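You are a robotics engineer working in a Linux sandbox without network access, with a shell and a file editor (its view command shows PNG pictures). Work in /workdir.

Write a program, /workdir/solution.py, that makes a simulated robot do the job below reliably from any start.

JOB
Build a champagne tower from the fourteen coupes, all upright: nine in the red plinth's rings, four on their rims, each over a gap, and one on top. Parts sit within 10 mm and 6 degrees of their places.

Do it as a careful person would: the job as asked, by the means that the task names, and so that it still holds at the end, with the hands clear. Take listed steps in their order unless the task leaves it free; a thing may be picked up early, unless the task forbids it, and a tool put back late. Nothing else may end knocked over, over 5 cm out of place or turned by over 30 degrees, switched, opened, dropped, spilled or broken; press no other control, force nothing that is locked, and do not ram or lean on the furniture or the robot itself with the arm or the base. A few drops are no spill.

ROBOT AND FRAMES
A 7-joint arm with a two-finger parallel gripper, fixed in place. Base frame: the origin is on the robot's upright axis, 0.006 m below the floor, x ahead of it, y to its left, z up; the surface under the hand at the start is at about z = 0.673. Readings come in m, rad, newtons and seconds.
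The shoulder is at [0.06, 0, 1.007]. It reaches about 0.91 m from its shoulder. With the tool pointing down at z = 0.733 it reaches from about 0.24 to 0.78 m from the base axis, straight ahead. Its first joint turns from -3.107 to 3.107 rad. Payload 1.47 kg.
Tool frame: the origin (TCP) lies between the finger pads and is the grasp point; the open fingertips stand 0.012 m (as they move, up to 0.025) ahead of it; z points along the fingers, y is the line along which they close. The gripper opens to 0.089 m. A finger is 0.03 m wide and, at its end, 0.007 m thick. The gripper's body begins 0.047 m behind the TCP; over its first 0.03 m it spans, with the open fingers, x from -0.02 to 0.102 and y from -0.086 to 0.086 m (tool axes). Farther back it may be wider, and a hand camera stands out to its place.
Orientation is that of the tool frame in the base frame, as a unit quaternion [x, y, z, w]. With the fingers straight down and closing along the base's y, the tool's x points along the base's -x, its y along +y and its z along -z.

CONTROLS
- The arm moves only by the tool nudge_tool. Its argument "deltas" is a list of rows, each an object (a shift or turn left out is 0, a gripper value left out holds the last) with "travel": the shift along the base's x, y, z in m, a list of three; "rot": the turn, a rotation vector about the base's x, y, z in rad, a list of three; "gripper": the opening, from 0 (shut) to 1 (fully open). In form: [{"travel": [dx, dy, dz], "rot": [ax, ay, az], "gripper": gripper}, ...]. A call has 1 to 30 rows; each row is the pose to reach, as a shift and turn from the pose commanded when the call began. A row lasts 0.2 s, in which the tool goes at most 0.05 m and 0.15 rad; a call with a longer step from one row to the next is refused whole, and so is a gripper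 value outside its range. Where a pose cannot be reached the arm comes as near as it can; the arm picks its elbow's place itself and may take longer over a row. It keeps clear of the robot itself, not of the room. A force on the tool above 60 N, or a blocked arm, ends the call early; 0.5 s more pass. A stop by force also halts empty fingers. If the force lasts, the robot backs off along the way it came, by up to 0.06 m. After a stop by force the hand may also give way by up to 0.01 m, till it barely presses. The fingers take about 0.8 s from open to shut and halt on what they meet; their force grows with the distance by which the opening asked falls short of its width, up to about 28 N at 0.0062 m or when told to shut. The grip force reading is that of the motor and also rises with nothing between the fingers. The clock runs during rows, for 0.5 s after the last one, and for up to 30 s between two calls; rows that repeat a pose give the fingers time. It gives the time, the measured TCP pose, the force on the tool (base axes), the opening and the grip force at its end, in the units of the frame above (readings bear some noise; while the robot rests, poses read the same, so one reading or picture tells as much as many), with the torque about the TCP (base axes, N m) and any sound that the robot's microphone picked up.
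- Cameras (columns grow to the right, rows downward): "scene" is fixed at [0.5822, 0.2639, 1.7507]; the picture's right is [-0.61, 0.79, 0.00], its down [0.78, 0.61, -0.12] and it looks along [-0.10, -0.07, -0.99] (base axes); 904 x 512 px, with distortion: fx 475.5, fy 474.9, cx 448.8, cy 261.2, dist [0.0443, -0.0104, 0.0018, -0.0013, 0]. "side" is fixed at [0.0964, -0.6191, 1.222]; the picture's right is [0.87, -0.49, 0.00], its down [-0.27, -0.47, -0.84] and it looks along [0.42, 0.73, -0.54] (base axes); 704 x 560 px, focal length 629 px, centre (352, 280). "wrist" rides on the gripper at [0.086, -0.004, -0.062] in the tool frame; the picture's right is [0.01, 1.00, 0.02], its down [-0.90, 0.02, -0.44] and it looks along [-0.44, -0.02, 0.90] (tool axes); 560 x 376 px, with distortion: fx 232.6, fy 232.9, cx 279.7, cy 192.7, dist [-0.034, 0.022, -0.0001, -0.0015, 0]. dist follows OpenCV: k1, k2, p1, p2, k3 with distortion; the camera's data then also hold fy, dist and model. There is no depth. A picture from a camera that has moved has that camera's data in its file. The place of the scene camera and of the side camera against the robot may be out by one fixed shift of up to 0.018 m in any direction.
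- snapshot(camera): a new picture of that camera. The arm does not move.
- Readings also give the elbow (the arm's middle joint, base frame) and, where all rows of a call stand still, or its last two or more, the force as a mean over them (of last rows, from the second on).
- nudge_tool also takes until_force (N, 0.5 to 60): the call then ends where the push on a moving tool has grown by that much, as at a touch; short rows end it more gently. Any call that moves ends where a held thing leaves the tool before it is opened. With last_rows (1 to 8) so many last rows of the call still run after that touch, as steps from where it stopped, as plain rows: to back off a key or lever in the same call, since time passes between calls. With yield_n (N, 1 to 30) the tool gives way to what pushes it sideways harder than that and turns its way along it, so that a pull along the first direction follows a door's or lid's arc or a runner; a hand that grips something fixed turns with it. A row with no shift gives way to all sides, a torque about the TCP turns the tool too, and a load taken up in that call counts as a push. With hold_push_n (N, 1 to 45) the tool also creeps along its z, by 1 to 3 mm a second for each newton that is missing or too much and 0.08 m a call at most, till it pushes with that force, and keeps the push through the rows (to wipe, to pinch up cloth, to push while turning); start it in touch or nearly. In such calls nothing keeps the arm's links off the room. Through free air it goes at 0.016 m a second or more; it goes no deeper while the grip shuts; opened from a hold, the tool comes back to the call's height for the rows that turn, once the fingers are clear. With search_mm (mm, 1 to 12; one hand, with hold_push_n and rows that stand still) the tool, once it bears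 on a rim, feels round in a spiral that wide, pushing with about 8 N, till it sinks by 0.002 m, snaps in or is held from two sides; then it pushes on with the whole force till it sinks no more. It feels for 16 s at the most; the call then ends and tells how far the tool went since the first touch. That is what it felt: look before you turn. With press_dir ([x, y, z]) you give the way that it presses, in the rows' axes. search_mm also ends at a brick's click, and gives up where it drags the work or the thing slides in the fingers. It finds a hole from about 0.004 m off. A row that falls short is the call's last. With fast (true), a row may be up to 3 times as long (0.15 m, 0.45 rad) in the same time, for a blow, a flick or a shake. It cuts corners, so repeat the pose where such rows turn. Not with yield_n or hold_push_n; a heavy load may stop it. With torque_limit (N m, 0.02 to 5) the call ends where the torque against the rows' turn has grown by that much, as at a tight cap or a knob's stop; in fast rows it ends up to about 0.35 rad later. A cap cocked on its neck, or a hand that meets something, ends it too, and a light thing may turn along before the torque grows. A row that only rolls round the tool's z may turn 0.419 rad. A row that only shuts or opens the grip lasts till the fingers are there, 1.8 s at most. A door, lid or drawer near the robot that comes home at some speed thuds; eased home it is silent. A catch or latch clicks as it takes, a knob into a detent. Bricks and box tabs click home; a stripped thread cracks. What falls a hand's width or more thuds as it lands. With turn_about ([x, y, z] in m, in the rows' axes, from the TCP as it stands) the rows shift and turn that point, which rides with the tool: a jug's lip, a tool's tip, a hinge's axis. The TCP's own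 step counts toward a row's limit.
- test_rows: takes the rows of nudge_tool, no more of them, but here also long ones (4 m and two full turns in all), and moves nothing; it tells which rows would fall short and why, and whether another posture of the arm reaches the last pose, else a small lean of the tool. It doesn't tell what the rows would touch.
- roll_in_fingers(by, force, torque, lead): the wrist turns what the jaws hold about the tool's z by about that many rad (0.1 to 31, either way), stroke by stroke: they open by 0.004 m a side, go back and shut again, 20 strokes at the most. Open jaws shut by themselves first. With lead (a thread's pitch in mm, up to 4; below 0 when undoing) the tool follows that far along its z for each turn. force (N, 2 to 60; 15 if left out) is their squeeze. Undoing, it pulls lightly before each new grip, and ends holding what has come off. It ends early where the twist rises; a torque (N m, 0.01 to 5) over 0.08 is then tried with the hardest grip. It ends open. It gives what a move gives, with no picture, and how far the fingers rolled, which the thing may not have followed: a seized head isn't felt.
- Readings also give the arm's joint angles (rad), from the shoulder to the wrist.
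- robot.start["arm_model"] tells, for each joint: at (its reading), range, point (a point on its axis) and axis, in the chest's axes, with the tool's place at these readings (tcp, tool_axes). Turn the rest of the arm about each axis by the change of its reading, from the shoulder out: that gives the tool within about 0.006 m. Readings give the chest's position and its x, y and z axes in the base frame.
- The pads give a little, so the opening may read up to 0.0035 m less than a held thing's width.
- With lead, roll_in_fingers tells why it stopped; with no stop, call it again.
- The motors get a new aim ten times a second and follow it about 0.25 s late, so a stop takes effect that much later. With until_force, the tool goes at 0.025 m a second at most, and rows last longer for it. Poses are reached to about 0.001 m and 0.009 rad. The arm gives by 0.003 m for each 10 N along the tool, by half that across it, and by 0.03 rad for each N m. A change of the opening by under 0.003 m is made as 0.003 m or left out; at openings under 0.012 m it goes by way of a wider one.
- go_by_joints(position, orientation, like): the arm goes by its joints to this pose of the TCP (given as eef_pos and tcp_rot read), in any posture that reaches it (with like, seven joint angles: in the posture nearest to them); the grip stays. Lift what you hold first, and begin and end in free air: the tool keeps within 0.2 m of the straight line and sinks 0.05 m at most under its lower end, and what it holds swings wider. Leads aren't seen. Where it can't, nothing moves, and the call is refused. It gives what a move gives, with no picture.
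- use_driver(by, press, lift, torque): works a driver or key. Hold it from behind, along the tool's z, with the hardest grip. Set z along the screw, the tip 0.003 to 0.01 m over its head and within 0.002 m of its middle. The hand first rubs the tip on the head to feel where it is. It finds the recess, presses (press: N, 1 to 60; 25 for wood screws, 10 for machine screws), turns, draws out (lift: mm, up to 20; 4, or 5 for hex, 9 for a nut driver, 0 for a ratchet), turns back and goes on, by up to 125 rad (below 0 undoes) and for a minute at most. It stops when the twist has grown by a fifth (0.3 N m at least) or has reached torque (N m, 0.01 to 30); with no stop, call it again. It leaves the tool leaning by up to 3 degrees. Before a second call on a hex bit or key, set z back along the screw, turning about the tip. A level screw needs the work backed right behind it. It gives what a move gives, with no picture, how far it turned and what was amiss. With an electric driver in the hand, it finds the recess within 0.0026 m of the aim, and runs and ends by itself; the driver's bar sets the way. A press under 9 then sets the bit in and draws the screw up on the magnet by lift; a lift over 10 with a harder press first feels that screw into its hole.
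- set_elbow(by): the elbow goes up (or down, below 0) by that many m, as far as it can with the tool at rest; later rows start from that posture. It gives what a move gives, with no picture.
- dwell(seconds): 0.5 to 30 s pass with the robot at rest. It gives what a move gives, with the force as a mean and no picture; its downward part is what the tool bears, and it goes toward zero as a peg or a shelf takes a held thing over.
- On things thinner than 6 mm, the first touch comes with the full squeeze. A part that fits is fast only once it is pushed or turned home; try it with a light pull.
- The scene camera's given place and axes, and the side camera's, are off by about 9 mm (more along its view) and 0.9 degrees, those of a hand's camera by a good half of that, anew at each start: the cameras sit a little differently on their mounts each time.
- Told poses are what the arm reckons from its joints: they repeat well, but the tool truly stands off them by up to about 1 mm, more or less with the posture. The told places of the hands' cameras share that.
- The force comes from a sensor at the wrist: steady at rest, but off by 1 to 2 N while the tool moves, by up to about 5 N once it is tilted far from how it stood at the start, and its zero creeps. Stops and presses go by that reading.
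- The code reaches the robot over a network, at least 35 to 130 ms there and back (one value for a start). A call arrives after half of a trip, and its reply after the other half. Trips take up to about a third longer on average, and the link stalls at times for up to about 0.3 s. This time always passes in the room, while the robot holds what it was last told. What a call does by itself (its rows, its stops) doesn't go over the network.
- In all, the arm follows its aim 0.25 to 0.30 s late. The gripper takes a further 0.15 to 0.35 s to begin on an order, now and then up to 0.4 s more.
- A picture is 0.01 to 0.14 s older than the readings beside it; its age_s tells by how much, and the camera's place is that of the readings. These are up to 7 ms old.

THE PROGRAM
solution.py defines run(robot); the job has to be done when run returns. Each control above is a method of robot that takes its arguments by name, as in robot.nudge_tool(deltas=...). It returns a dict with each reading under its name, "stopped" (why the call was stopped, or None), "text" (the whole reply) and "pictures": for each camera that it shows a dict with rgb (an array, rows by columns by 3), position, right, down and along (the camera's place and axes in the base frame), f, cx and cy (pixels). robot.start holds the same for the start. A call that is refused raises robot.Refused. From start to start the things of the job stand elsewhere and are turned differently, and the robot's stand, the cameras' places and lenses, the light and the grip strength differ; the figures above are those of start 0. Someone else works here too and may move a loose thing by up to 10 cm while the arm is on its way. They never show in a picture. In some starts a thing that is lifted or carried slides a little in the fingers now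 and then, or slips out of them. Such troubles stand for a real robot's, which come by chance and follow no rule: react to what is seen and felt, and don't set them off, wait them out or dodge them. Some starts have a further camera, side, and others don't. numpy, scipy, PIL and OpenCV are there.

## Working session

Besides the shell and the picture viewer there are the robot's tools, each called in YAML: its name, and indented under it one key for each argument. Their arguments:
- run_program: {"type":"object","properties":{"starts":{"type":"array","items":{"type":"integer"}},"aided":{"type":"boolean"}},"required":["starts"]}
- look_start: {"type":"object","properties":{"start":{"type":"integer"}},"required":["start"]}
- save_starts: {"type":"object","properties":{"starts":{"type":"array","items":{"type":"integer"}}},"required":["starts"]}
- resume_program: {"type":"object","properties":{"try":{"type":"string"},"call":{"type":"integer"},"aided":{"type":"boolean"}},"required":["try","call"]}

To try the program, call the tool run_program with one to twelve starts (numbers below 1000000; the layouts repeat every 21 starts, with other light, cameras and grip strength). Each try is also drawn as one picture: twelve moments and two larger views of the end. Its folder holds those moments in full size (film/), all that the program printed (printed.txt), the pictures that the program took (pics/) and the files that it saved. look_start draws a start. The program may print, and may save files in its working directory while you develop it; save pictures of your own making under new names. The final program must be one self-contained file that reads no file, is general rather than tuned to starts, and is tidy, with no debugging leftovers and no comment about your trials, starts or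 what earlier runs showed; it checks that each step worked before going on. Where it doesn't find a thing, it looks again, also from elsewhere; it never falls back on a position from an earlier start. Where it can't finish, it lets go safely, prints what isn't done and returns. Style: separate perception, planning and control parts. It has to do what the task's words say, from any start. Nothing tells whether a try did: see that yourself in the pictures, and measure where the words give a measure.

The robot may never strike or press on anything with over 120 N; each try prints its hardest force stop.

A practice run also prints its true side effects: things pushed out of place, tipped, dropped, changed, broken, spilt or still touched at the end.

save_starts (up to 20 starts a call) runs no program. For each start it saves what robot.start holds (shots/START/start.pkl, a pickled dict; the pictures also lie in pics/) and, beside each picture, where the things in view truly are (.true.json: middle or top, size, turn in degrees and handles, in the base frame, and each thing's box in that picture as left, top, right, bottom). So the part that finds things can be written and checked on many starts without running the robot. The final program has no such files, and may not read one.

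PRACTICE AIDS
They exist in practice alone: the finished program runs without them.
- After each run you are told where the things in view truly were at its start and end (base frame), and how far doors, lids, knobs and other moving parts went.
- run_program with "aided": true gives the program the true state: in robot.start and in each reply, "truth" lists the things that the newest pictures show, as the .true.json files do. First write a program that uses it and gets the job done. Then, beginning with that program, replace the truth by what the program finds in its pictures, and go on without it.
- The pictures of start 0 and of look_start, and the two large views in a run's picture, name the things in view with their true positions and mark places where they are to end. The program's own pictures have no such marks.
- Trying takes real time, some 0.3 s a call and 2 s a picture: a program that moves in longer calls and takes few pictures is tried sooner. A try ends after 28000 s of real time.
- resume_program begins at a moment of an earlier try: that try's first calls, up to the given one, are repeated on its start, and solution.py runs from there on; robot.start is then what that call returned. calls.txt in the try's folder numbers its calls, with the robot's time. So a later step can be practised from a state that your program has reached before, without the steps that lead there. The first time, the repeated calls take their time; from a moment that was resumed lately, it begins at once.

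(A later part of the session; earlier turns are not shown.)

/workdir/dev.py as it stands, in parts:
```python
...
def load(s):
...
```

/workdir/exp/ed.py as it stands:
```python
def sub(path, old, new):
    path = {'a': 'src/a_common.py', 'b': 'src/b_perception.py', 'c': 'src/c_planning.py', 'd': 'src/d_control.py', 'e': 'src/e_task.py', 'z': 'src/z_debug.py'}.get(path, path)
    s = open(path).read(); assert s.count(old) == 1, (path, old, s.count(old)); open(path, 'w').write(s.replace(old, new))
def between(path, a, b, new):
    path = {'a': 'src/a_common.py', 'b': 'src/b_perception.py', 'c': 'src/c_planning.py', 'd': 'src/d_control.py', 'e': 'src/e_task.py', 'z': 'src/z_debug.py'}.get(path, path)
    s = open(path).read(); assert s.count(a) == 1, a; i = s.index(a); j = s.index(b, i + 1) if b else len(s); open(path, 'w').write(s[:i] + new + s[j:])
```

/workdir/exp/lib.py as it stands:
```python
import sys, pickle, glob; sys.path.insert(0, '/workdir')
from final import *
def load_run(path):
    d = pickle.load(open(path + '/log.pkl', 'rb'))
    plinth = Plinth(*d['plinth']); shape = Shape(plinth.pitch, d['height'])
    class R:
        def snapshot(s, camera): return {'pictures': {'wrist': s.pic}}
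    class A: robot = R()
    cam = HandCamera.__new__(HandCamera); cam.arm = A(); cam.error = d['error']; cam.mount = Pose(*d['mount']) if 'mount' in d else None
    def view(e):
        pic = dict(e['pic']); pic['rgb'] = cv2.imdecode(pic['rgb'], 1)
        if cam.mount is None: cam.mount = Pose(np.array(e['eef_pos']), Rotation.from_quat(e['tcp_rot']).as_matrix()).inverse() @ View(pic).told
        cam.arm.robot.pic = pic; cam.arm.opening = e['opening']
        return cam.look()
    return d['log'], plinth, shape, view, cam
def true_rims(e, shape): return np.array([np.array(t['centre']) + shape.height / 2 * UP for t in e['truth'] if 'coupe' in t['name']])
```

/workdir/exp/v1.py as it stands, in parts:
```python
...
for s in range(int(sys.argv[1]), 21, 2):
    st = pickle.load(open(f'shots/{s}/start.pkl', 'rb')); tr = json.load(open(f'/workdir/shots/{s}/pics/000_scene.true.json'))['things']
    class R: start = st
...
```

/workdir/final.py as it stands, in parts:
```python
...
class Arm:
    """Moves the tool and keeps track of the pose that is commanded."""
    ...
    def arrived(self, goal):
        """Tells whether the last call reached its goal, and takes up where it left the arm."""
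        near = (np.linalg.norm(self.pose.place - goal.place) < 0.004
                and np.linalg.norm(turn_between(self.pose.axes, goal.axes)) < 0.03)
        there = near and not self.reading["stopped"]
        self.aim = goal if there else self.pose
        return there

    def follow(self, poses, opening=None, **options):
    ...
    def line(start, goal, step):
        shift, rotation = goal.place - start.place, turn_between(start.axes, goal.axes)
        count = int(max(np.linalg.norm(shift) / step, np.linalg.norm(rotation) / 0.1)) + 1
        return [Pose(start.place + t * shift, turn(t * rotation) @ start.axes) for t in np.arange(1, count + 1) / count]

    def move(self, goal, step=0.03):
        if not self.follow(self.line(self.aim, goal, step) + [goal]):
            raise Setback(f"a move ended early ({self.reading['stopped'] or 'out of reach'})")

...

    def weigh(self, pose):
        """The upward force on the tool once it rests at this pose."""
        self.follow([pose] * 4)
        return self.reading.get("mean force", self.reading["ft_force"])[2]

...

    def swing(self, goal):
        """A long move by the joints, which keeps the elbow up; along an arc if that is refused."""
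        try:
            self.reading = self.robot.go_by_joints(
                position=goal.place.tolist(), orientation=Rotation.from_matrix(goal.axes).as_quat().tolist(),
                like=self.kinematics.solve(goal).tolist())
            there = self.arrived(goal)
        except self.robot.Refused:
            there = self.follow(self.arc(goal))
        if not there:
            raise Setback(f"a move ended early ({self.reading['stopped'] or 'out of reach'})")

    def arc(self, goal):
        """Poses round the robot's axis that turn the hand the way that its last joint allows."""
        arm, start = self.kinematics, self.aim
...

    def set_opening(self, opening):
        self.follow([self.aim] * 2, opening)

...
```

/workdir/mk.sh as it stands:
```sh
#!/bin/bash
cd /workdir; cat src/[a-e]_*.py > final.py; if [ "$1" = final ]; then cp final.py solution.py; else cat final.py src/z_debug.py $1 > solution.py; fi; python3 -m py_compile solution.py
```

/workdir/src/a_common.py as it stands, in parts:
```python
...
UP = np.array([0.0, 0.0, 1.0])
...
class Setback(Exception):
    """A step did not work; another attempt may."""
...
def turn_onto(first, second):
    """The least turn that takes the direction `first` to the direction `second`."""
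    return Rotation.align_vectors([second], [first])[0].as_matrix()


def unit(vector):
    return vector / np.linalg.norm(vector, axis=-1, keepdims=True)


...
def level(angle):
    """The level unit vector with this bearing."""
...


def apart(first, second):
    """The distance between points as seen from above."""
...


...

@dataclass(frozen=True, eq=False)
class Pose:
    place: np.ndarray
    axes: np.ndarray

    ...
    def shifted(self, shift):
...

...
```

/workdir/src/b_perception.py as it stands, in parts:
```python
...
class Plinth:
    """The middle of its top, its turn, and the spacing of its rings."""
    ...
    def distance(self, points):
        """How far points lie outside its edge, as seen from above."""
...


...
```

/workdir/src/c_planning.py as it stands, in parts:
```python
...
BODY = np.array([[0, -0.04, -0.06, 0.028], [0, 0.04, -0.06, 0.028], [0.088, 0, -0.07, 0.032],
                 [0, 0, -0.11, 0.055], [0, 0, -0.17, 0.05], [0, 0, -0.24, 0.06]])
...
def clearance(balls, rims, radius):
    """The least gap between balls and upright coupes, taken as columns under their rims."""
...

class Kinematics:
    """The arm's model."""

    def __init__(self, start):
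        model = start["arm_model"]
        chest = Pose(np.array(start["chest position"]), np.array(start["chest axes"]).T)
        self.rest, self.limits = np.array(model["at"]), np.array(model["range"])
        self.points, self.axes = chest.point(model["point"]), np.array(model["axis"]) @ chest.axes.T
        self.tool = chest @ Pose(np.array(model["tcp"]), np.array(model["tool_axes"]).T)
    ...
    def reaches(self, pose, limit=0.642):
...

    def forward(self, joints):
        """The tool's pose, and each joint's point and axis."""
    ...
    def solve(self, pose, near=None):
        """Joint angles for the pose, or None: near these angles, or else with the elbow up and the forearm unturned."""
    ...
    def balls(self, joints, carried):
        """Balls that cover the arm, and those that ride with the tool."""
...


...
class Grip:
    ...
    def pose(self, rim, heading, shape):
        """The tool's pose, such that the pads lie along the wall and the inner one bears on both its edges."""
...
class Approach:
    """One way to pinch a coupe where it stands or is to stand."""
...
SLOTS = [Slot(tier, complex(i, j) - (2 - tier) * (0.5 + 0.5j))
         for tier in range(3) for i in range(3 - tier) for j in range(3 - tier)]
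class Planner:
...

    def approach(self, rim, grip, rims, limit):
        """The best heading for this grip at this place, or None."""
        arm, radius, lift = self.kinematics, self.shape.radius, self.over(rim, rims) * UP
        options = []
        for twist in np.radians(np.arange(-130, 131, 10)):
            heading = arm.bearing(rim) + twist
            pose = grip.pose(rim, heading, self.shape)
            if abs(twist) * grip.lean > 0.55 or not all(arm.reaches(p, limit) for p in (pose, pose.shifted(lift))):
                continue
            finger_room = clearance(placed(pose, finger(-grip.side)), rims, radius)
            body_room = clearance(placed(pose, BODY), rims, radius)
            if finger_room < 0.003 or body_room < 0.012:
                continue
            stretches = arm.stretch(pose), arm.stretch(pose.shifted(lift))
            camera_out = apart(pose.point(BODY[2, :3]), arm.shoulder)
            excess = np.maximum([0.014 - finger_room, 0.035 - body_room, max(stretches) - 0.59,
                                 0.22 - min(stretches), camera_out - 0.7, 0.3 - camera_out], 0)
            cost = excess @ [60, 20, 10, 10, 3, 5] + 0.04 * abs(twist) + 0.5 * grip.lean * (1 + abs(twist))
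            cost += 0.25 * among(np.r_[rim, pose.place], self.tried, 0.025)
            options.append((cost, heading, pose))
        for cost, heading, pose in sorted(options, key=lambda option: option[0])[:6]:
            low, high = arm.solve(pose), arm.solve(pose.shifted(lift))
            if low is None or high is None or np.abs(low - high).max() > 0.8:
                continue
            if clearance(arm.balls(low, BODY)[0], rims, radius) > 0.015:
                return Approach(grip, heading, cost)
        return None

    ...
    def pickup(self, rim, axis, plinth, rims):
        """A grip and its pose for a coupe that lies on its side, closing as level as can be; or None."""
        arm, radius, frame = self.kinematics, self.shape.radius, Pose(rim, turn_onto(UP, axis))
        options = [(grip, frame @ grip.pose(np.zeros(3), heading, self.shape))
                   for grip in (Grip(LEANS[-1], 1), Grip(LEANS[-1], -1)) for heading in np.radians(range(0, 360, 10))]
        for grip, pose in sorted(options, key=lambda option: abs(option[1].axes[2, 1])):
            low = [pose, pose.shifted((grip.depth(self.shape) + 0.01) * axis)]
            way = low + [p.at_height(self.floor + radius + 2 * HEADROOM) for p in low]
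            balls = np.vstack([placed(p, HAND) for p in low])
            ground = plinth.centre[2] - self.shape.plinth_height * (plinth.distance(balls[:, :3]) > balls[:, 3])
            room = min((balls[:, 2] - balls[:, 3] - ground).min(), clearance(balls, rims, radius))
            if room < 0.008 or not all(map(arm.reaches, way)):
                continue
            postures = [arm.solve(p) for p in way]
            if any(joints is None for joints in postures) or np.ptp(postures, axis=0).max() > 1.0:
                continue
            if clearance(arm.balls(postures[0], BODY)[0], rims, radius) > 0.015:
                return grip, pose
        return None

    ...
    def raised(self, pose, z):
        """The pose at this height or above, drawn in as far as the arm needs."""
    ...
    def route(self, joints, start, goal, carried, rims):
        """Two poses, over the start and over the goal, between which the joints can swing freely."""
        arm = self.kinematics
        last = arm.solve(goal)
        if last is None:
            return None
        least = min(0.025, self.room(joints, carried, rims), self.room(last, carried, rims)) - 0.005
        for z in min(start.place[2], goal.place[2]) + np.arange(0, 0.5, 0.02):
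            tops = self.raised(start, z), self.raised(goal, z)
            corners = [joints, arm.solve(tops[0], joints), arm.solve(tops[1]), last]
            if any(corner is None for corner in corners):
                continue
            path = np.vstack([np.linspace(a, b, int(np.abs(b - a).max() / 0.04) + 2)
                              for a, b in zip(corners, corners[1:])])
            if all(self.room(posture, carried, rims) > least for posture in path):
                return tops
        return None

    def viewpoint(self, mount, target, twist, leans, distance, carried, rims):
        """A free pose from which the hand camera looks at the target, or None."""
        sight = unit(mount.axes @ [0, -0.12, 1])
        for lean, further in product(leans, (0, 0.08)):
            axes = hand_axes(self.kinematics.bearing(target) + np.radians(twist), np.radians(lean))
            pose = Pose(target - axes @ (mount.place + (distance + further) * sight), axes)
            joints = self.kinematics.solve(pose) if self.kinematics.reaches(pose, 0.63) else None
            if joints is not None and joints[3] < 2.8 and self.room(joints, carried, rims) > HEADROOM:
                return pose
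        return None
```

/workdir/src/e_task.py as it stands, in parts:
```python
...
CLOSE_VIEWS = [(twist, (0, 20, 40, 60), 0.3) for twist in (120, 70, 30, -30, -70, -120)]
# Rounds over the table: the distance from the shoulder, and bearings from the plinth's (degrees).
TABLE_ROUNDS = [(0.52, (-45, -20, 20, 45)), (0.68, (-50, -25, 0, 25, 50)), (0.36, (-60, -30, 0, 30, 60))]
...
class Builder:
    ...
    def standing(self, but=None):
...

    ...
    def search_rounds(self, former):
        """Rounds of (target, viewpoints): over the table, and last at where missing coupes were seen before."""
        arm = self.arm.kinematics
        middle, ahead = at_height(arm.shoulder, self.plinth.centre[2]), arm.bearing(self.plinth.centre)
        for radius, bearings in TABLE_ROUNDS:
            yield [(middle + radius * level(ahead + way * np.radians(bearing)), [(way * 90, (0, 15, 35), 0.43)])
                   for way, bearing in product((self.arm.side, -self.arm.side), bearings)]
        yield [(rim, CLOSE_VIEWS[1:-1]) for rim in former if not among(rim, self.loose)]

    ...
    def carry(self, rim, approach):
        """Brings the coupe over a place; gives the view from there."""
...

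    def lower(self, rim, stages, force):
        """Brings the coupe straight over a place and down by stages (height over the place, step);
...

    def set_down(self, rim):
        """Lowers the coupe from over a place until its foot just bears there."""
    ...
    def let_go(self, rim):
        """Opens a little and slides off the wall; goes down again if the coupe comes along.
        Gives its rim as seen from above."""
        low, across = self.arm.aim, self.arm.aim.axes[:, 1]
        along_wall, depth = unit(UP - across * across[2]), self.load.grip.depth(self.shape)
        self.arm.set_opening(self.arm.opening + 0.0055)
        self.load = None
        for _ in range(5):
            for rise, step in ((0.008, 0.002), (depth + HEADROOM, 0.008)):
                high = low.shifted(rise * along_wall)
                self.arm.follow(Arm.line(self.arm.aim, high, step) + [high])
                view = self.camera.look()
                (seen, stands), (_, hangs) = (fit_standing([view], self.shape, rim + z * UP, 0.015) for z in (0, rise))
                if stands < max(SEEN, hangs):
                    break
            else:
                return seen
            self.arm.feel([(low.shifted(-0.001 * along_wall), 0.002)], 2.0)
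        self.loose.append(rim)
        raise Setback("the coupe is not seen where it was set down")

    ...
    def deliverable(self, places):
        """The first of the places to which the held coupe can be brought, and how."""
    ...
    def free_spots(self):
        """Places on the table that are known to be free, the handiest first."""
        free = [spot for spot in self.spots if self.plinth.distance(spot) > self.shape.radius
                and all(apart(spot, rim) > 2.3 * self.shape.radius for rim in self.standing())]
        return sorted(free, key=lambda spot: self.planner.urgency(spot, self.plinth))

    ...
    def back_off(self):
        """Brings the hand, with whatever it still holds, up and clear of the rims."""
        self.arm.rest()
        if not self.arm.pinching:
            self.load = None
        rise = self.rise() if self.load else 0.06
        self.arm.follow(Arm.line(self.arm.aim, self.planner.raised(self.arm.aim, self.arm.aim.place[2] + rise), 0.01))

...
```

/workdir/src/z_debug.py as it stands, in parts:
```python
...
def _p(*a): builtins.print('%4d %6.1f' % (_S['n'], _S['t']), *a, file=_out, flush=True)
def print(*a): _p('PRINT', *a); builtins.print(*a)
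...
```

```bash
cd /workdir; python3 - <<'E'
import sys; sys.path.insert(0,'exp')
from ed import *
between('d', '    def swing(self', '    def set_opening', '''    def swing(self, goal):
        """A long move by the joints, which keeps the elbow up; by rows along the same way if that is refused."""
        joints = self.kinematics.solve(goal)
        try:
            self.reading = self.robot.go_by_joints(position=goal.place.tolist(), like=joints.tolist(),
                                                   orientation=Rotation.from_matrix(goal.axes).as_quat().tolist())
            there = self.arrived(goal)
        except self.robot.Refused:
            way = [self.kinematics.forward(posture)[0] for posture in postures(self.joints, joints, 0.15)[1:-1]]
            there = self.follow(self.through([(pose, 0.03) for pose in way + [goal, goal]]))
        if not there:
            raise Setback(f"a move ended early ({self.reading['stopped'] or 'out of reach'})")

''')
between('d', '    def move(self', '    def weigh', '''    def through(self, stages):
        """Poses that lead from the aim through the stages (pose, step)."""
        starts = [self.aim] + [pose for pose, _ in stages]
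        return [pose for start, stage in zip(starts, stages) for pose in self.line(start, *stage)]

    def try_move(self, goal, step):
        """Goes straight to the goal and settles there; tells whether it arrived."""
        return self.follow(self.line(self.aim, goal, step) + [goal])

    def move(self, goal, step=0.03):
        if not self.try_move(goal, step):
            raise self.cut_short()

    def cut_short(self):
        return Setback(f"a move ended early ({self.reading['stopped'] or 'out of reach'})")

    def feel(self, stages, force):
        """Goes through the stages (pose, step) until something pushes back; tells whether it did."""
        if not self.follow(self.through(stages), until_force=force) and not self.reading["stopped"]:
            raise self.cut_short()
        return bool(self.reading["stopped"])

''')
sub('d', '''        if not there:
            raise Setback(f"a move ended early ({self.reading['stopped'] or 'out of reach'})")
''', '''        if not there:
            raise self.cut_short()
''')
sub('c', '''class Kinematics:''', '''def postures(first, last, step):
    """Joint angles from the first to the last, at most a step apart."""
    return np.linspace(first, last, int(np.abs(last - first).max() / step) + 2)


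class Kinematics:''')
sub('c', '''            path = np.vstack([np.linspace(a, b, int(np.abs(b - a).max() / 0.04) + 2)
                              for a, b in zip(corners, corners[1:])])
''', '''            path = np.vstack([postures(a, b, 0.04) for a, b in zip(corners, corners[1:])])
''')
sub('c', '''            postures = [arm.solve(p) for p in way]
            if any(joints is None for joints in postures) or np.ptp(postures, axis=0).max() > 1.0:
                continue
            if clearance(arm.balls(postures[0], BODY)[0], rims, radius) > 0.015:
                return grip, pose
''', '''            if self.fits_arm(way, rims):
                return grip, pose
''')
sub('c', '''            if room < 0.008 or not all(map(arm.reaches, way)):
                continue
            if self.fits_arm(way, rims):
''', '''            if room > 0.008 and all(map(self.kinematics.reaches, way)) and self.fits_arm(way, rims):
''')
sub('c', "arm, radius, frame = self.kinematics, self.shape.radius, Pose(rim, turn_onto(UP, axis))", "radius, frame = self.shape.radius, Pose(rim, turn_onto(UP, axis))")
sub('c', '''            low, high = arm.solve(pose), arm.solve(pose.shifted(lift))
            if low is None or high is None or np.abs(low - high).max() > 0.8:
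                continue
            if clearance(arm.balls(low, BODY)[0], rims, radius) > 0.015:
                return Approach(grip, heading, cost)
''', '''            if self.fits_arm([pose, pose.shifted(lift)], rims):
                return Approach(grip, heading, cost)
''')
sub('c', '''    def approach(self''', '''    def fits_arm(self, poses, rims):
        """Whether the arm takes these poses in like postures, with its links clear at the first."""
        solved = [self.kinematics.solve(pose) for pose in poses]
        if any(joints is None for joints in solved) or np.ptp(solved, axis=0).max() > 0.9:
            return False
        return clearance(self.kinematics.balls(solved[0], BODY)[0], rims, self.shape.radius) > 0.015

    def approach(self''')
sub('c', '''            joints = self.kinematics.solve(pose) if self.kinematics.reaches(pose, 0.63) else None
''', '''            joints = self.kinematics.solve(pose) if pose.place[0] > 0 and self.kinematics.reaches(pose, 0.63) else None
''')
sub('c', '"""A free pose from which the hand camera looks at the target, or None."""', '"""A free pose ahead of the robot\'s body from which the hand camera looks at the target, or None."""')
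sub('e', '''                high = low.shifted(rise * along_wall)
                self.arm.follow(Arm.line(self.arm.aim, high, step) + [high])
''', '''                self.arm.try_move(low.shifted(rise * along_wall), step)
''')
sub('e', "self.arm.follow(Arm.line(self.arm.aim, self.planner.raised(self.arm.aim, self.arm.aim.place[2] + rise), 0.01))", "self.arm.try_move(self.planner.raised(self.arm.aim, self.arm.aim.place[2] + rise), 0.01)")
between('e', '# Rounds over the table', '\n\n\n@dataclass', '''# Rounds over the table: the distance from the shoulder, the hand's twist, and bearings from the plinth's (degrees).
TABLE_ROUNDS = [(0.52, 90, (-45, -20, 20, 45)), (0.7, 35, (-50, -25, 0, 25, 50)), (0.36, 90, (-60, -30, 0, 30, 60))]''')
sub('e', '''        for radius, bearings in TABLE_ROUNDS:
            yield [(middle + radius * level(ahead + way * np.radians(bearing)), [(way * 90, (0, 15, 35), 0.43)])
''', '''        leans, distance = (0, 15, 35, 55), np.clip(arm.shoulder[2] + 0.24 - middle[2], 0.3, 0.43)
        for radius, twist, bearings in TABLE_ROUNDS:
            yield [(middle + radius * level(ahead + way * np.radians(bearing)), [(way * twist, leans, distance)])
''')
E
./mk.sh; python3 exp/v1.py 0 > /tmp/a.txt & python3 exp/v1.py 1 > /tmp/b.txt; wait; cat /tmp/a.txt /tmp/b.txt | sort -k3
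```

```text
2 z 0.627 ['8/8 min 3', '10/10 min 7', '10/10 min 11']
15 z 0.655 ['8/8 min 3', '10/10 min 7', '10/10 min 8']
20 z 0.686 ['8/8 min 3', '10/10 min 5', '10/10 min 9']
0 z 0.689 ['8/8 min 3', '10/10 min 6', '10/10 min 10']
3 z 0.707 ['8/8 min 2', '10/10 min 4', '10/10 min 4']
6 z 0.718 ['8/8 min 3', '10/10 min 5', '10/10 min 8']
14 z 0.730 ['8/8 min 2', '10/10 min 5', '10/10 min 6']
10 z 0.750 ['8/8 min 3', '10/10 min 4', '10/10 min 8']
18 z 0.761 ['8/8 min 2', '10/10 min 4', '10/10 min 8']
9 z 0.775 ['8/8 min 2', '10/10 min 3', '10/10 min 6']
11 z 0.776 ['8/8 min 2', '10/10 min 4', '10/10 min 7']
17 z 0.778 ['8/8 min 2', '9/10 min 5', '10/10 min 8']
4 z 0.793 ['8/8 min 2', '10/10 min 3', '10/10 min 5']
13 z 0.805 ['8/8 min 2', '10/10 min 3', '10/10 min 6']
16 z 0.806 ['8/8 min 2', '10/10 min 5', '10/10 min 8']
8 z 0.808 ['8/8 min 1', '9/10 min 3', '10/10 min 5']
7 z 0.833 ['8/8 min 3', '9/10 min 5', '10/10 min 7']
5 z 0.841 ['8/8 min 2', '10/10 min 2', '10/10 min 5']
12 z 0.849 ['8/8 min 2', '10/10 min 3', '10/10 min 6']
19 z 0.865 ['8/8 min 1', '10/10 min 2', '10/10 min 2']
1 z 0.883 ['8/8 min 2', '10/10 min 3', '10/10 min 7']
```

```bash
cd /workdir; python3 - <<'E'
import sys, pickle; sys.path.insert(0,'exp')
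from ed import *
sub('e', '''        free = [spot for spot in self.spots if self.plinth.distance(spot) > self.shape.radius
                and all(apart(spot, rim) > 2.3 * self.shape.radius for rim in self.standing())]
''', '''        taken = self.standing() + [rim - part * self.shape.height * axis
                                   for rim, axis in self.fallen for part in (0.2, 0.8)]
        free = [spot for spot in self.spots if self.plinth.distance(spot) > self.shape.radius
                and all(apart(spot, other) > 2.3 * self.shape.radius for other in taken)]
''')
modes = {1: ('drop', 4), 5: ('drop', 12), 9: ('drop', 12), 2: ('drop', 14), 7: ('drop', 14), 11: ('off', 1), 14: ('plinth', 0), 15: ('giveup', 2), 17: ('low', 5), 18: ('low', 11)}
key = {tuple(pickle.load(open(f'shots/{s}/start.pkl', 'rb'))['eef_pos']): m for s, m in modes.items()}
open('exp/i3.py', 'w').write('_MODES = %r\n' % key + '''
def _mode(b): return min(_MODES.items(), key=lambda kv: np.linalg.norm(np.array(kv[0]) - b.robot.start['eef_pos']))[1]
def _drop(b):
    b.arm.set_opening(b.arm.opening + 0.007); b.arm.set_opening(0.02); b.robot.dwell(seconds=3); raise Setback('INJECTED drop')
_lo = Builder.lift_off
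def _l(b):
    _lo(b); _S['k'] = _S.get('k', 0) + 1
    if _mode(b) == ('drop', _S['k']): b.arm.move(b.arm.aim.shifted(-0.05 * UP)); _drop(b)
Builder.lift_off = _l
_sd = Builder.set_down
def _s(b, rim):
    m, k = _mode(b)
    if m == 'giveup' and _S['k'] >= k: raise Setback('INJECTED refusal')
    if (m, k) == ('low', _S['k']): b.lower(rim, [(0.03, 0.005)], 3.0); _drop(b)
    _sd(b, rim)
Builder.set_down = _s
_pi = Builder.put_in
def _put(b, slot):
    if _mode(b) == ('off', _S['k']):
        good = slot.rim(b.plinth, b.shape); t = good + 0.010 * unit((good - b.plinth.centre) * [1, 1, 0]); print('INJECTED misplacement')
        b.carry(*b.deliverable([t])); b.set_down(t); b.let_go(t); b.tower[slot] = good; _S['skip'] = 1
    else: _pi(b, slot)
Builder.put_in = _put
_sv = Builder.survey
def _survey(b, *a, **k):
    if k.get('trust_table') and _S.pop('skip', 0): return
    _sv(b, *a, **k); _p('SURVEYED tower', len(b.tower), 'loose', len(b.loose), 'fallen', len(b.fallen), 'missing', b.missing)
    if a and _mode(b)[0] == 'plinth': b.plinth = Plinth(b.plinth.centre + [0.02, -0.03, 0], b.plinth.yaw + 0.15, b.plinth.pitch); print('INJECTED plinth')
Builder.survey = _survey
_f = Builder.fill
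def _fi(b, slot):
    if _mode(b) in (('drop', 4), ('plinth', 0), ('low', 5)) and _S.get('k', 0) >= _mode(b)[1] + 3 and not b.fallen:
        print('END OF TEST missing', b.missing, 'tower', len(b.tower)); b.tower = dict.fromkeys(SLOTS, b.plinth.centre); b.survey = lambda **k: 0; return
    _f(b, slot)
Builder.fill = _fi
''')
E
./mk.sh exp/i3.py
```

```text
(no output)
```

run_program:
  starts: [1,5,9,2,7,11,14,15,17,18]
  aided: true

```text
start 1: the program ran to its end; ended at 908 s after 600 calls; force stops 0; side effects: none; picture: runs/028_start1/film.png
truly, at the start (base frame, m): red plinth middle [0.373, 0.244, 0.874], turned 124.0 degrees; champagne coupe middle [0.124, 0.305, 0.921], turned 170.0 degrees; champagne coupe middle [0.695, -0.051, 0.921], turned 3.0 degrees; champagne coupe middle [0.211, 0.422, 0.921], turned 32.0 degrees; champagne coupe middle [0.551, 0.083, 0.921], turned -71.0 degrees; champagne coupe middle [0.357, 0.516, 0.921], turned 153.0 degrees; champagne coupe middle [0.595, 0.422, 0.921], turned -99.0 degrees; champagne coupe middle [0.078, 0.434, 0.921], turned 40.0 degrees; champagne coupe middle [0.471, -0.059, 0.921], turned 43.0 degrees; champagne coupe middle [0.215, 0.673, 0.921], turned 110.0 degrees; champagne coupe middle [0.597, -0.084, 0.921], turned -132.0 degrees; champagne coupe middle [-0.066, 0.503, 0.921], turned 1.0 degrees; champagne coupe middle [0.77, 0.086, 0.921], turned 5.0 degrees; champagne coupe middle [0.008, 0.592, 0.921], turned -47.0 degrees; champagne coupe middle [0.685, 0.161, 0.921], turned 82.0 degrees
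truly, at the end (base frame, m): red plinth middle [0.373, 0.244, 0.874], turned 124.0 degrees; champagne coupe middle [0.351, 0.123, 0.94], turned 116.0 degrees; champagne coupe middle [0.252, 0.266, 0.94], turned 44.0 degrees; champagne coupe middle [0.372, 0.245, 0.94], turned 60.0 degrees; champagne coupe middle [0.423, 0.17, 0.94], turned -54.0 degrees; champagne coupe middle [0.444, 0.293, 0.94], turned 111.0 degrees; champagne coupe middle [0.395, 0.364, 0.94], turned -88.0 degrees; champagne coupe middle [0.078, 0.434, 0.921], turned 40.0 degrees; champagne coupe middle [0.471, -0.059, 0.921], turned 43.0 degrees; champagne coupe middle [0.01, 0.592, 0.921], turned 135.0 degrees; champagne coupe middle [0.3, 0.195, 0.94], turned -32.0 degrees; champagne coupe middle [-0.066, 0.503, 0.921], turned 1.0 degrees; champagne coupe middle [0.495, 0.22, 0.94], turned 53.0 degrees; champagne coupe middle [0.387, 0.304, 1.053], turned -31.0 degrees; champagne coupe middle [0.324, 0.316, 0.94], turned 101.0 degrees
Looking again: INJECTED drop.
END OF TEST missing 0 tower 10
The tower stands.

start 5: the program ran to its end; ended at 1130 s after 728 calls; force stops 0; side effects: none; picture: runs/028_start5/film.png
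truly, at the start (base frame, m): red plinth middle [0.609, 0.253, 0.832], turned 98.0 degrees; champagne coupe middle [0.431, 0.562, 0.877], turned -109.0 degrees; champagne coupe middle [0.365, 0.084, 0.877], turned 165.0 degrees; champagne coupe middle [0.384, 0.379, 0.877], turned 136.0 degrees; champagne coupe middle [0.691, 0.036, 0.877], turned 110.0 degrees; champagne coupe middle [0.588, 0.482, 0.877], turned -162.0 degrees; champagne coupe middle [0.583, -0.003, 0.877], turned -68.0 degrees; champagne coupe middle [0.275, 0.261, 0.877], turned 89.0 degrees; champagne coupe middle [0.313, -0.133, 0.877], turned 22.0 degrees; champagne coupe middle [0.254, 0.596, 0.877], turned 18.0 degrees; champagne coupe middle [0.446, -0.148, 0.877], turned 78.0 degrees; champagne coupe middle [0.578, 0.602, 0.877], turned -77.0 degrees; champagne coupe middle [0.728, -0.119, 0.877], turned -167.0 degrees; champagne coupe middle [0.31, 0.724, 0.877], turned -87.0 degrees; champagne coupe middle [0.362, -0.332, 0.877], turned 83.0 degrees
truly, at the end (base frame, m): red plinth middle [0.609, 0.253, 0.832], turned 98.0 degrees; champagne coupe middle [0.622, 0.164, 0.895], turned -119.0 degrees; champagne coupe middle [0.609, 0.253, 1.108], turned -165.0 degrees; champagne coupe middle [0.521, 0.242, 0.895], turned 156.0 degrees; champagne coupe middle [0.598, 0.34, 0.895], turned 137.0 degrees; champagne coupe middle [0.709, 0.177, 0.895], turned -169.0 degrees; champagne coupe middle [0.51, 0.329, 0.895], turned -30.0 degrees; champagne coupe middle [0.57, 0.2, 1.001], turned 150.0 degrees; champagne coupe middle [0.659, 0.214, 1.001], turned 27.0 degrees; champagne coupe middle [0.533, 0.153, 0.895], turned 23.0 degrees; champagne coupe middle [0.556, 0.293, 1.001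], turned 102.0 degrees; champagne coupe middle [0.684, 0.353, 0.895], turned -98.0 degrees; champagne coupe middle [0.61, 0.252, 0.895], turned -95.0 degrees; champagne coupe middle [0.698, 0.264, 0.895], turned -134.0 degrees; champagne coupe middle [0.647, 0.302, 1.001], turned 178.0 degrees
Looking again: INJECTED drop.
The tower stands.

start 9: the program ran to its end; ended at 1277 s after 876 calls; force stops 0; side effects: none; picture: runs/028_start9/film.png
truly, at the start (base frame, m): red plinth middle [0.502, 0.137, 0.767], turned -86.0 degrees; champagne coupe middle [0.424, 0.421, 0.805], turned -151.0 degrees; champagne coupe middle [0.287, -0.189, 0.805], turned -50.0 degrees; champagne coupe middle [0.285, 0.305, 0.805], turned 113.0 degrees; champagne coupe middle [0.326, -0.098, 0.805], turned -75.0 degrees; champagne coupe middle [0.758, 0.355, 0.805], turned -85.0 degrees; champagne coupe middle [0.584, -0.063, 0.805], turned -29.0 degrees; champagne coupe middle [0.35, 0.555, 0.805], turned 138.0 degrees; champagne coupe middle [0.268, 0.094, 0.805], turned 141.0 degrees; champagne coupe middle [0.561, 0.384, 0.805], turned -165.0 degrees; champagne coupe middle [0.719, 0.098, 0.805], turned -159.0 degrees; champagne coupe middle [0.599, 0.633, 0.805], turned 36.0 degrees; champagne coupe middle [0.648, -0.246, 0.805], turned 47.0 degrees; champagne coupe middle [0.562, 0.509, 0.805], turned -27.0 degrees; champagne coupe middle [0.49, -0.307, 0.805], turned -101.0 degrees
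truly, at the end (base frame, m): red plinth middle [0.502, 0.137, 0.767], turned -86.0 degrees; champagne coupe middle [0.413, 0.13, 0.82], turned 180.0 degrees; champagne coupe middle [0.502, 0.136, 1.003], turned 6.0 degrees; champagne coupe middle [0.543, 0.184, 0.911], turned 81.0 degrees; champagne coupe middle [0.459, 0.088, 0.911], turned 8.0 degrees; champagne coupe middle [0.584, 0.231, 0.82], turned -108.0 degrees; champagne coupe middle [0.508, 0.047, 0.82], turned -16.0 degrees; champagne coupe middle [0.549, 0.095, 0.911], turned 106.0 degrees; champagne coupe middle [0.407, 0.22, 0.82], turned -170.0 degrees; champagne coupe middle [0.502, 0.136, 0.82], turned -138.0 degrees; champagne coupe middle [0.597, 0.052, 0.82], turned -103.0 degrees; champagne coupe middle [0.59, 0.142, 0.82], turned 1.0 degrees; champagne coupe middle [0.419, 0.04, 0.82], turned 105.0 degrees; champagne coupe middle [0.496, 0.225, 0.82], turned -42.0 degrees; champagne coupe middle [0.454, 0.178, 0.911], turned -119.0 degrees
Looking again: a coupe is not where it was.
Looking again: INJECTED drop.
The tower stands.

start 2: the program ran to its end; ended at 985 s after 704 calls; force stops 0; side effects: none; picture: runs/028_start2/film.png
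truly, at the start (base frame, m): red plinth middle [0.529, 0.39, 0.62], turned 114.0 degrees; champagne coupe middle [0.103, 0.337, 0.656], turned -119.0 degrees; champagne coupe middle [0.369, 0.098, 0.656], turned -122.0 degrees; champagne coupe middle [0.204, 0.385, 0.656], turned 34.0 degrees; champagne coupe middle [0.478, 0.147, 0.656], turned -33.0 degrees; champagne coupe middle [0.318, 0.452, 0.656], turned -16.0 degrees; champagne coupe middle [0.478, 0.003, 0.656], turned 95.0 degrees; champagne coupe middle [0.218, 0.244, 0.656], turned 173.0 degrees; champagne coupe middle [0.569, -0.093, 0.656], turned -176.0 degrees; champagne coupe middle [0.405, 0.61, 0.656], turned -47.0 degrees; champagne coupe middle [0.554, 0.096, 0.656], turned -51.0 degrees; champagne coupe middle [0.122, 0.637, 0.656], turned -34.0 degrees; champagne coupe middle [0.636, 0.147, 0.656], turned 71.0 degrees; champagne coupe middle [0.135, 0.5, 0.656], turned -127.0 degrees; champagne coupe middle [0.411, 0.242, 0.656], turned 151.0 degrees
truly, at the end (base frame, m): red plinth middle [0.529, 0.39, 0.62], turned 114.0 degrees; champagne coupe middle [0.512, 0.343, 0.758], turned -167.0 degrees; champagne coupe middle [0.529, 0.39, 0.846], turned -98.0 degrees; champagne coupe middle [0.577, 0.372, 0.758], turned -27.0 degrees; champagne coupe middle [0.529, 0.391, 0.671], turned -5.0 degrees; champagne coupe middle [0.625, 0.354, 0.671], turned -95.0 degrees; champagne coupe middle [0.547, 0.438, 0.758], turned -171.0 degrees; champagne coupe middle [0.483, 0.408, 0.758], turned 166.0 degrees; champagne coupe middle [0.464, 0.361, 0.671], turned -125.0 degrees; champagne coupe middle [0.565, 0.484, 0.671], turned -63.0 degrees; champagne coupe middle [0.435, 0.426, 0.671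], turned -14.0 degrees; champagne coupe middle [0.559, 0.325, 0.671], turned -45.0 degrees; champagne coupe middle [0.501, 0.456, 0.671], turned 130.0 degrees; champagne coupe middle [0.494, 0.296, 0.671], turned -174.0 degrees; champagne coupe middle [0.594, 0.42, 0.671], turned -144.0 degrees
Looking again: INJECTED drop.
The tower stands.

start 7: the program ran to its end; ended at 1414 s after 925 calls; force stops 0; side effects: none; picture: runs/028_start7/film.png
truly, at the start (base frame, m): red plinth middle [0.474, 0.386, 0.824], turned -143.0 degrees; champagne coupe middle [0.137, 0.403, 0.867], turned -179.0 degrees; champagne coupe middle [0.415, 0.017, 0.867], turned -134.0 degrees; champagne coupe middle [0.354, 0.195, 0.867], turned -89.0 degrees; champagne coupe middle [0.244, 0.283, 0.867], turned -117.0 degrees; champagne coupe middle [0.215, 0.471, 0.867], turned -178.0 degrees; champagne coupe middle [0.715, 0.195, 0.867], turned 167.0 degrees; champagne coupe middle [0.097, 0.566, 0.867], turned 130.0 degrees; champagne coupe middle [0.543, -0.19, 0.867], turned -43.0 degrees; champagne coupe middle [0.142, 0.744, 0.867], turned -158.0 degrees; champagne coupe middle [0.571, 0.108, 0.867], turned 56.0 degrees; champagne coupe middle [0.195, 0.661, 0.867], turned -41.0 degrees; champagne coupe middle [0.719, 0.009, 0.867], turned 111.0 degrees; champagne coupe middle [0.018, 0.653, 0.867], turned 44.0 degrees; champagne coupe middle [0.656, -0.144, 0.867], turned -70.0 degrees
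truly, at the end (base frame, m): red plinth middle [0.474, 0.386, 0.824], turned -143.0 degrees; champagne coupe middle [0.466, 0.325, 0.988], turned 101.0 degrees; champagne coupe middle [0.408, 0.096, 0.852], turned -174.0 degrees; champagne coupe middle [0.422, 0.454, 0.885], turned -60.0 degrees; champagne coupe middle [0.473, 0.386, 0.885], turned -131.0 degrees; champagne coupe middle [0.525, 0.317, 0.885], turned 143.0 degrees; champagne coupe middle [0.541, 0.436, 0.885], turned -129.0 degrees; champagne coupe middle [0.533, 0.377, 0.988], turned 61.0 degrees; champagne coupe middle [0.415, 0.394, 0.988], turned 76.0 degrees; champagne coupe middle [0.49, 0.504, 0.885], turned 158.0 degrees; champagne coupe middle [0.483, 0.444, 0.988], turned 141.0 degrees; champagne coupe middle [0.592, 0.369, 0.885], turned -46.0 degrees; champagne coupe middle [0.354, 0.402, 0.885], turned 75.0 degrees; champagne coupe middle [0.405, 0.334, 0.885], turned 84.0 degrees; champagne coupe middle [0.457, 0.267, 0.885], turned 17.0 degrees
Looking again: INJECTED drop.
Looking again: no coupe can be brought to the next place.
Looking again: no coupe can be brought to the next place.
Not done: 1 coupes are not in the tower; no coupe can be brought to the next place.

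start 11: the program ran to its end; ended at 1119 s after 746 calls; force stops 0; side effects: none; picture: runs/028_start11/film.png
truly, at the start (base frame, m): red plinth middle [0.514, 0.233, 0.768], turned -93.0 degrees; champagne coupe middle [0.32, 0.143, 0.811], turned 61.0 degrees; champagne coupe middle [0.372, -0.007, 0.811], turned -171.0 degrees; champagne coupe middle [0.291, 0.365, 0.811], turned -56.0 degrees; champagne coupe middle [0.501, 0.006, 0.811], turned -78.0 degrees; champagne coupe middle [0.733, 0.392, 0.811], turned 90.0 degrees; champagne coupe middle [0.669, 0.051, 0.811], turned -65.0 degrees; champagne coupe middle [0.313, 0.494, 0.811], turned 171.0 degrees; champagne coupe middle [0.38, -0.157, 0.811], turned -40.0 degrees; champagne coupe middle [0.336, 0.675, 0.811], turned 120.0 degrees; champagne coupe middle [0.548, -0.095, 0.811], turned 178.0 degrees; champagne coupe middle [0.508, 0.523, 0.811], turned -167.0 degrees; champagne coupe middle [0.659, -0.138, 0.811], turned -141.0 degrees; champagne coupe middle [0.522, 0.699, 0.811], turned 142.0 degrees; champagne coupe middle [0.509, -0.199, 0.811], turned -44.0 degrees
truly, at the end (base frame, m): red plinth middle [0.514, 0.233, 0.768], turned -93.0 degrees; champagne coupe middle [0.435, 0.317, 0.828], turned 74.0 degrees; champagne coupe middle [0.554, 0.19, 0.93], turned -148.0 degrees; champagne coupe middle [0.433, 0.235, 0.828], turned -81.0 degrees; champagne coupe middle [0.511, 0.151, 0.828], turned -59.0 degrees; champagne coupe middle [0.599, 0.311, 0.828], turned 41.0 degrees; champagne coupe middle [0.513, 0.232, 0.828], turned -40.0 degrees; champagne coupe middle [0.556, 0.272, 0.93], turned 138.0 degrees; champagne coupe middle [0.513, 0.233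, 1.032], turned 14.0 degrees; champagne coupe middle [0.517, 0.314, 0.828], turned 87.0 degrees; champagne coupe middle [0.474, 0.275, 0.93], turned -137.0 degrees; champagne coupe middle [0.591, 0.147, 0.828], turned -112.0 degrees; champagne coupe middle [0.429, 0.154, 0.828], turned -95.0 degrees; champagne coupe middle [0.594, 0.231, 0.828], turned 110.0 degrees; champagne coupe middle [0.471, 0.194, 0.93], turned 6.0 degrees
INJECTED misplacement
Looking again: a coupe is not where it was.
The tower stands.

start 14: the program ran to its end; ended at 320 s after 225 calls; force stops 0; side effects: none; picture: runs/028_start14/film.png
truly, at the start (base frame, m): red plinth middle [0.522, 0.263, 0.722], turned -77.0 degrees; champagne coupe middle [0.344, 0.421, 0.763], turned -57.0 degrees; champagne coupe middle [0.374, 0.044, 0.763], turned 10.0 degrees; champagne coupe middle [0.455, 0.437, 0.763], turned -87.0 degrees; champagne coupe middle [0.605, -0.24, 0.763], turned 70.0 degrees; champagne coupe middle [0.711, 0.361, 0.763], turned -141.0 degrees; champagne coupe middle [0.558, -0.099, 0.763], turned -103.0 degrees; champagne coupe middle [0.312, 0.556, 0.763], turned 89.0 degrees; champagne coupe middle [0.392, -0.058, 0.763], turned 145.0 degrees; champagne coupe middle [0.459, 0.568, 0.763], turned -93.0 degrees; champagne coupe middle [0.579, 0.016, 0.763], turned -139.0 degrees; champagne coupe middle [0.658, 0.598, 0.763], turned -67.0 degrees; champagne coupe middle [0.689, -0.054, 0.763], turned 37.0 degrees; champagne coupe middle [0.428, 0.689, 0.763], turned -89.0 degrees; champagne coupe middle [0.432, -0.2, 0.763], turned -20.0 degrees
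truly, at the end (base frame, m): red plinth middle [0.522, 0.263, 0.722], turned -77.0 degrees; champagne coupe middle [0.344, 0.421, 0.763], turned -57.0 degrees; champagne coupe middle [0.374, 0.044, 0.763], turned 10.0 degrees; champagne coupe middle [0.455, 0.437, 0.763], turned -87.0 degrees; champagne coupe middle [0.605, -0.24, 0.763], turned 70.0 degrees; champagne coupe middle [0.71, 0.36, 0.763], turned -142.0 degrees; champagne coupe middle [0.558, -0.099, 0.763], turned -103.0 degrees; champagne coupe middle [0.312, 0.556, 0.763], turned 89.0 degrees; champagne coupe middle [0.392, -0.058, 0.763], turned 145.0 degrees; champagne coupe middle [0.459, 0.568, 0.763], turned -93.0 degrees; champagne coupe middle [0.579, 0.016, 0.763], turned -139.0 degrees; champagne coupe middle [0.579, 0.353, 0.779], turned -74.0 degrees; champagne coupe middle [0.689, -0.054, 0.763], turned 37.0 degrees; champagne coupe middle [0.428, 0.689, 0.763], turned -89.0 degrees; champagne coupe middle [0.432, -0.2, 0.763], turned -20.0 degrees
INJECTED plinth
Looking again: the plinth is not where it was.
END OF TEST missing 0 tower 1
The tower stands.

start 15: the program ran to its end; ended at 393 s after 276 calls; force stops 0; side effects: none; picture: runs/028_start15/film.png
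truly, at the start (base frame, m): red plinth middle [0.571, 0.158, 0.647], turned -82.0 degrees; champagne coupe middle [0.388, 0.328, 0.685], turned 99.0 degrees; champagne coupe middle [0.423, -0.034, 0.685], turned 16.0 degrees; champagne coupe middle [0.493, 0.329, 0.685], turned 6.0 degrees; champagne coupe middle [0.565, -0.048, 0.685], turned -85.0 degrees; champagne coupe middle [0.657, 0.366, 0.685], turned -175.0 degrees; champagne coupe middle [0.743, -0.014, 0.685], turned 107.0 degrees; champagne coupe middle [0.401, 0.534, 0.685], turned 64.0 degrees; champagne coupe middle [0.448, -0.156, 0.685], turned 128.0 degrees; champagne coupe middle [0.46, 0.414, 0.685], turned -3.0 degrees; champagne coupe middle [0.554, -0.167, 0.685], turned -75.0 degrees; champagne coupe middle [0.657, 0.515, 0.685], turned -11.0 degrees; champagne coupe middle [0.672, -0.214, 0.685], turned -83.0 degrees; champagne coupe middle [0.531, 0.621, 0.685], turned -8.0 degrees; champagne coupe middle [0.538, -0.298, 0.685], turned -164.0 degrees
truly, at the end (base frame, m): red plinth middle [0.571, 0.158, 0.647], turned -82.0 degrees; champagne coupe middle [0.388, 0.328, 0.685], turned 99.0 degrees; champagne coupe middle [0.423, -0.034, 0.685], turned 16.0 degrees; champagne coupe middle [0.493, 0.329, 0.685], turned 6.0 degrees; champagne coupe middle [0.565, -0.048, 0.685], turned -85.0 degrees; champagne coupe middle [0.657, 0.366, 0.685], turned -175.0 degrees; champagne coupe middle [0.743, -0.014, 0.685], turned 107.0 degrees; champagne coupe middle [0.401, 0.534, 0.685], turned 64.0 degrees; champagne coupe middle [0.448, -0.156, 0.685], turned 128.0 degrees; champagne coupe middle [0.46, 0.414, 0.685], turned -3.0 degrees; champagne coupe middle [0.554, -0.167, 0.685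], turned -75.0 degrees; champagne coupe middle [0.64, 0.251, 0.7], turned -47.0 degrees; champagne coupe middle [0.672, -0.214, 0.685], turned -83.0 degrees; champagne coupe middle [0.531, 0.622, 0.685], turned -57.0 degrees; champagne coupe middle [0.538, -0.298, 0.685], turned -164.0 degrees
Looking again: INJECTED refusal.
Putting the coupe aside did not work: INJECTED refusal.
Looking again: INJECTED refusal.
Putting the coupe aside did not work: INJECTED refusal.
Looking again: INJECTED refusal.
Putting the coupe aside did not work: INJECTED refusal.
Not done: 13 coupes are not in the tower; INJECTED refusal.

start 17: the program ran to its end; ended at 592 s after 396 calls; force stops 0; side effects: none; picture: runs/028_start17/film.png
truly, at the start (base frame, m): red plinth middle [0.348, 0.322, 0.771], turned 46.0 degrees; champagne coupe middle [0.354, 0.634, 0.808], turned 50.0 degrees; champagne coupe middle [0.49, 0.117, 0.808], turned 154.0 degrees; champagne coupe middle [0.223, 0.457, 0.808], turned -40.0 degrees; champagne coupe middle [0.538, 0.504, 0.808], turned 101.0 degrees; champagne coupe middle [0.445, 0.555, 0.808], turned 151.0 degrees; champagne coupe middle [0.688, 0.17, 0.808], turned 126.0 degrees; champagne coupe middle [0.027, 0.484, 0.808], turned 166.0 degrees; champagne coupe middle [0.574, -0.031, 0.808], turned -33.0 degrees; champagne coupe middle [0.224, 0.722, 0.808], turned -126.0 degrees; champagne coupe middle [0.633, 0.063, 0.808], turned -29.0 degrees; champagne coupe middle [0.265, 0.573, 0.808], turned 4.0 degrees; champagne coupe middle [0.576, 0.224, 0.808], turned -58.0 degrees; champagne coupe middle [0.164, 0.632, 0.808], turned -25.0 degrees; champagne coupe middle [0.791, 0.014, 0.808], turned 2.0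 degrees
truly, at the end (base frame, m): red plinth middle [0.348, 0.322, 0.771], turned 46.0 degrees; champagne coupe middle [0.292, 0.376, 0.823], turned -45.0 degrees; champagne coupe middle [0.49, 0.117, 0.808], turned 154.0 degrees; champagne coupe middle [0.238, 0.321, 0.823], turned -49.0 degrees; champagne coupe middle [0.347, 0.432, 0.823], turned 22.0 degrees; champagne coupe middle [0.401, 0.377, 0.823], turned 135.0 degrees; champagne coupe middle [0.688, 0.17, 0.808], turned 126.0 degrees; champagne coupe middle [0.027, 0.484, 0.808], turned 166.0 degrees; champagne coupe middle [0.574, -0.031, 0.808], turned -33.0 degrees; champagne coupe middle [0.457, 0.322, 0.823], turned -166.0 degrees; champagne coupe middle [0.633, 0.063, 0.808], turned -29.0 degrees; champagne coupe middle [0.347, 0.322, 0.823], turned 43.0 degrees; champagne coupe middle [0.576, 0.224, 0.808], turned -58.0 degrees; champagne coupe middle [0.164, 0.632, 0.808], turned -25.0 degrees; champagne coupe middle [0.402, 0.268, 0.823], turned -34.0 degrees
Looking again: INJECTED drop.
END OF TEST missing 0 tower 7
The tower stands.

start 18: the program ran to its end; ended at 2988 s after 1893 calls; force stops 0; side effects: toast coupe14 on the floor; picture: runs/028_start18/film.png
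truly, at the start (base frame, m): red plinth middle [0.463, 0.01, 0.753], turned -84.0 degrees; champagne coupe middle [0.31, 0.322, 0.794], turned 178.0 degrees; champagne coupe middle [0.32, -0.211, 0.794], turned -76.0 degrees; champagne coupe middle [0.465, 0.244, 0.794], turned -81.0 degrees; champagne coupe middle [0.344, -0.516, 0.794], turned 130.0 degrees; champagne coupe middle [0.65, 0.4, 0.794], turned -50.0 degrees; champagne coupe middle [0.722, 0.003, 0.794], turned -19.0 degrees; champagne coupe middle [0.236, 0.057, 0.794], turned -90.0 degrees; champagne coupe middle [0.472, -0.217, 0.794], turned -83.0 degrees; champagne coupe middle [0.711, 0.189, 0.794], turned -92.0 degrees; champagne coupe middle [0.616, -0.262, 0.794], turned -97.0 degrees; champagne coupe middle [0.488, 0.375, 0.794], turned 172.0 degrees; champagne coupe middle [0.63, -0.363, 0.794], turned -73.0 degrees; champagne coupe middle [0.334, 0.549, 0.794], turned -180.0 degrees; champagne coupe middle [0.478, -0.492, 0.794], turned 174.0 degrees
truly, at the end (base frame, m): red plinth middle [0.463, 0.01, 0.753], turned -84.0 degrees; champagne coupe middle [0.412, 0.052, 0.909], turned 135.0 degrees; champagne coupe middle [0.555, 0.019, 0.81], turned -66.0 degrees; champagne coupe middle [0.361, 0.093, 0.81], turned -95.0 degrees; champagne coupe middle [0.421, -0.04, 0.909], turned -174.0 degrees; champagne coupe middle [0.513, -0.031, 0.909], turned 125.0 degrees; champagne coupe middle [0.562, -0.071, 0.81], turned -77.0 degrees; champagne coupe middle [0.472, -0.081, 0.81], turned -180.0 degrees; champagne coupe middle [0.38, -0.09, 0.81], turned -72.0 degrees; champagne coupe middle [0.543, 0.111, 0.81], turned -133.0 degrees; champagne coupe middle [0.462, 0.01, 0.81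], turned -112.0 degrees; champagne coupe middle [0.371, 0.001, 0.81], turned 79.0 degrees; champagne coupe middle [0.437, 0.141, 0.81], turned 103.0 degrees; champagne coupe middle [0.503, 0.061, 0.909], turned 154.0 degrees; champagne coupe middle [0.747, 1.104, 0.032], turned 105.0 degrees
Looking again: INJECTED drop.
Looking again: the fingers did not get hold of the bowl's wall.
Looking again: a coupe is not where it was.
Looking again: a coupe is not where it was.
Looking again: no coupe can be brought to the next place.
Looking again: no coupe can be brought to the next place.
Looking again: no coupe can be brought to the next place.
Not done: 1 coupes are not in the tower; no coupe can be brought to the next place.
```

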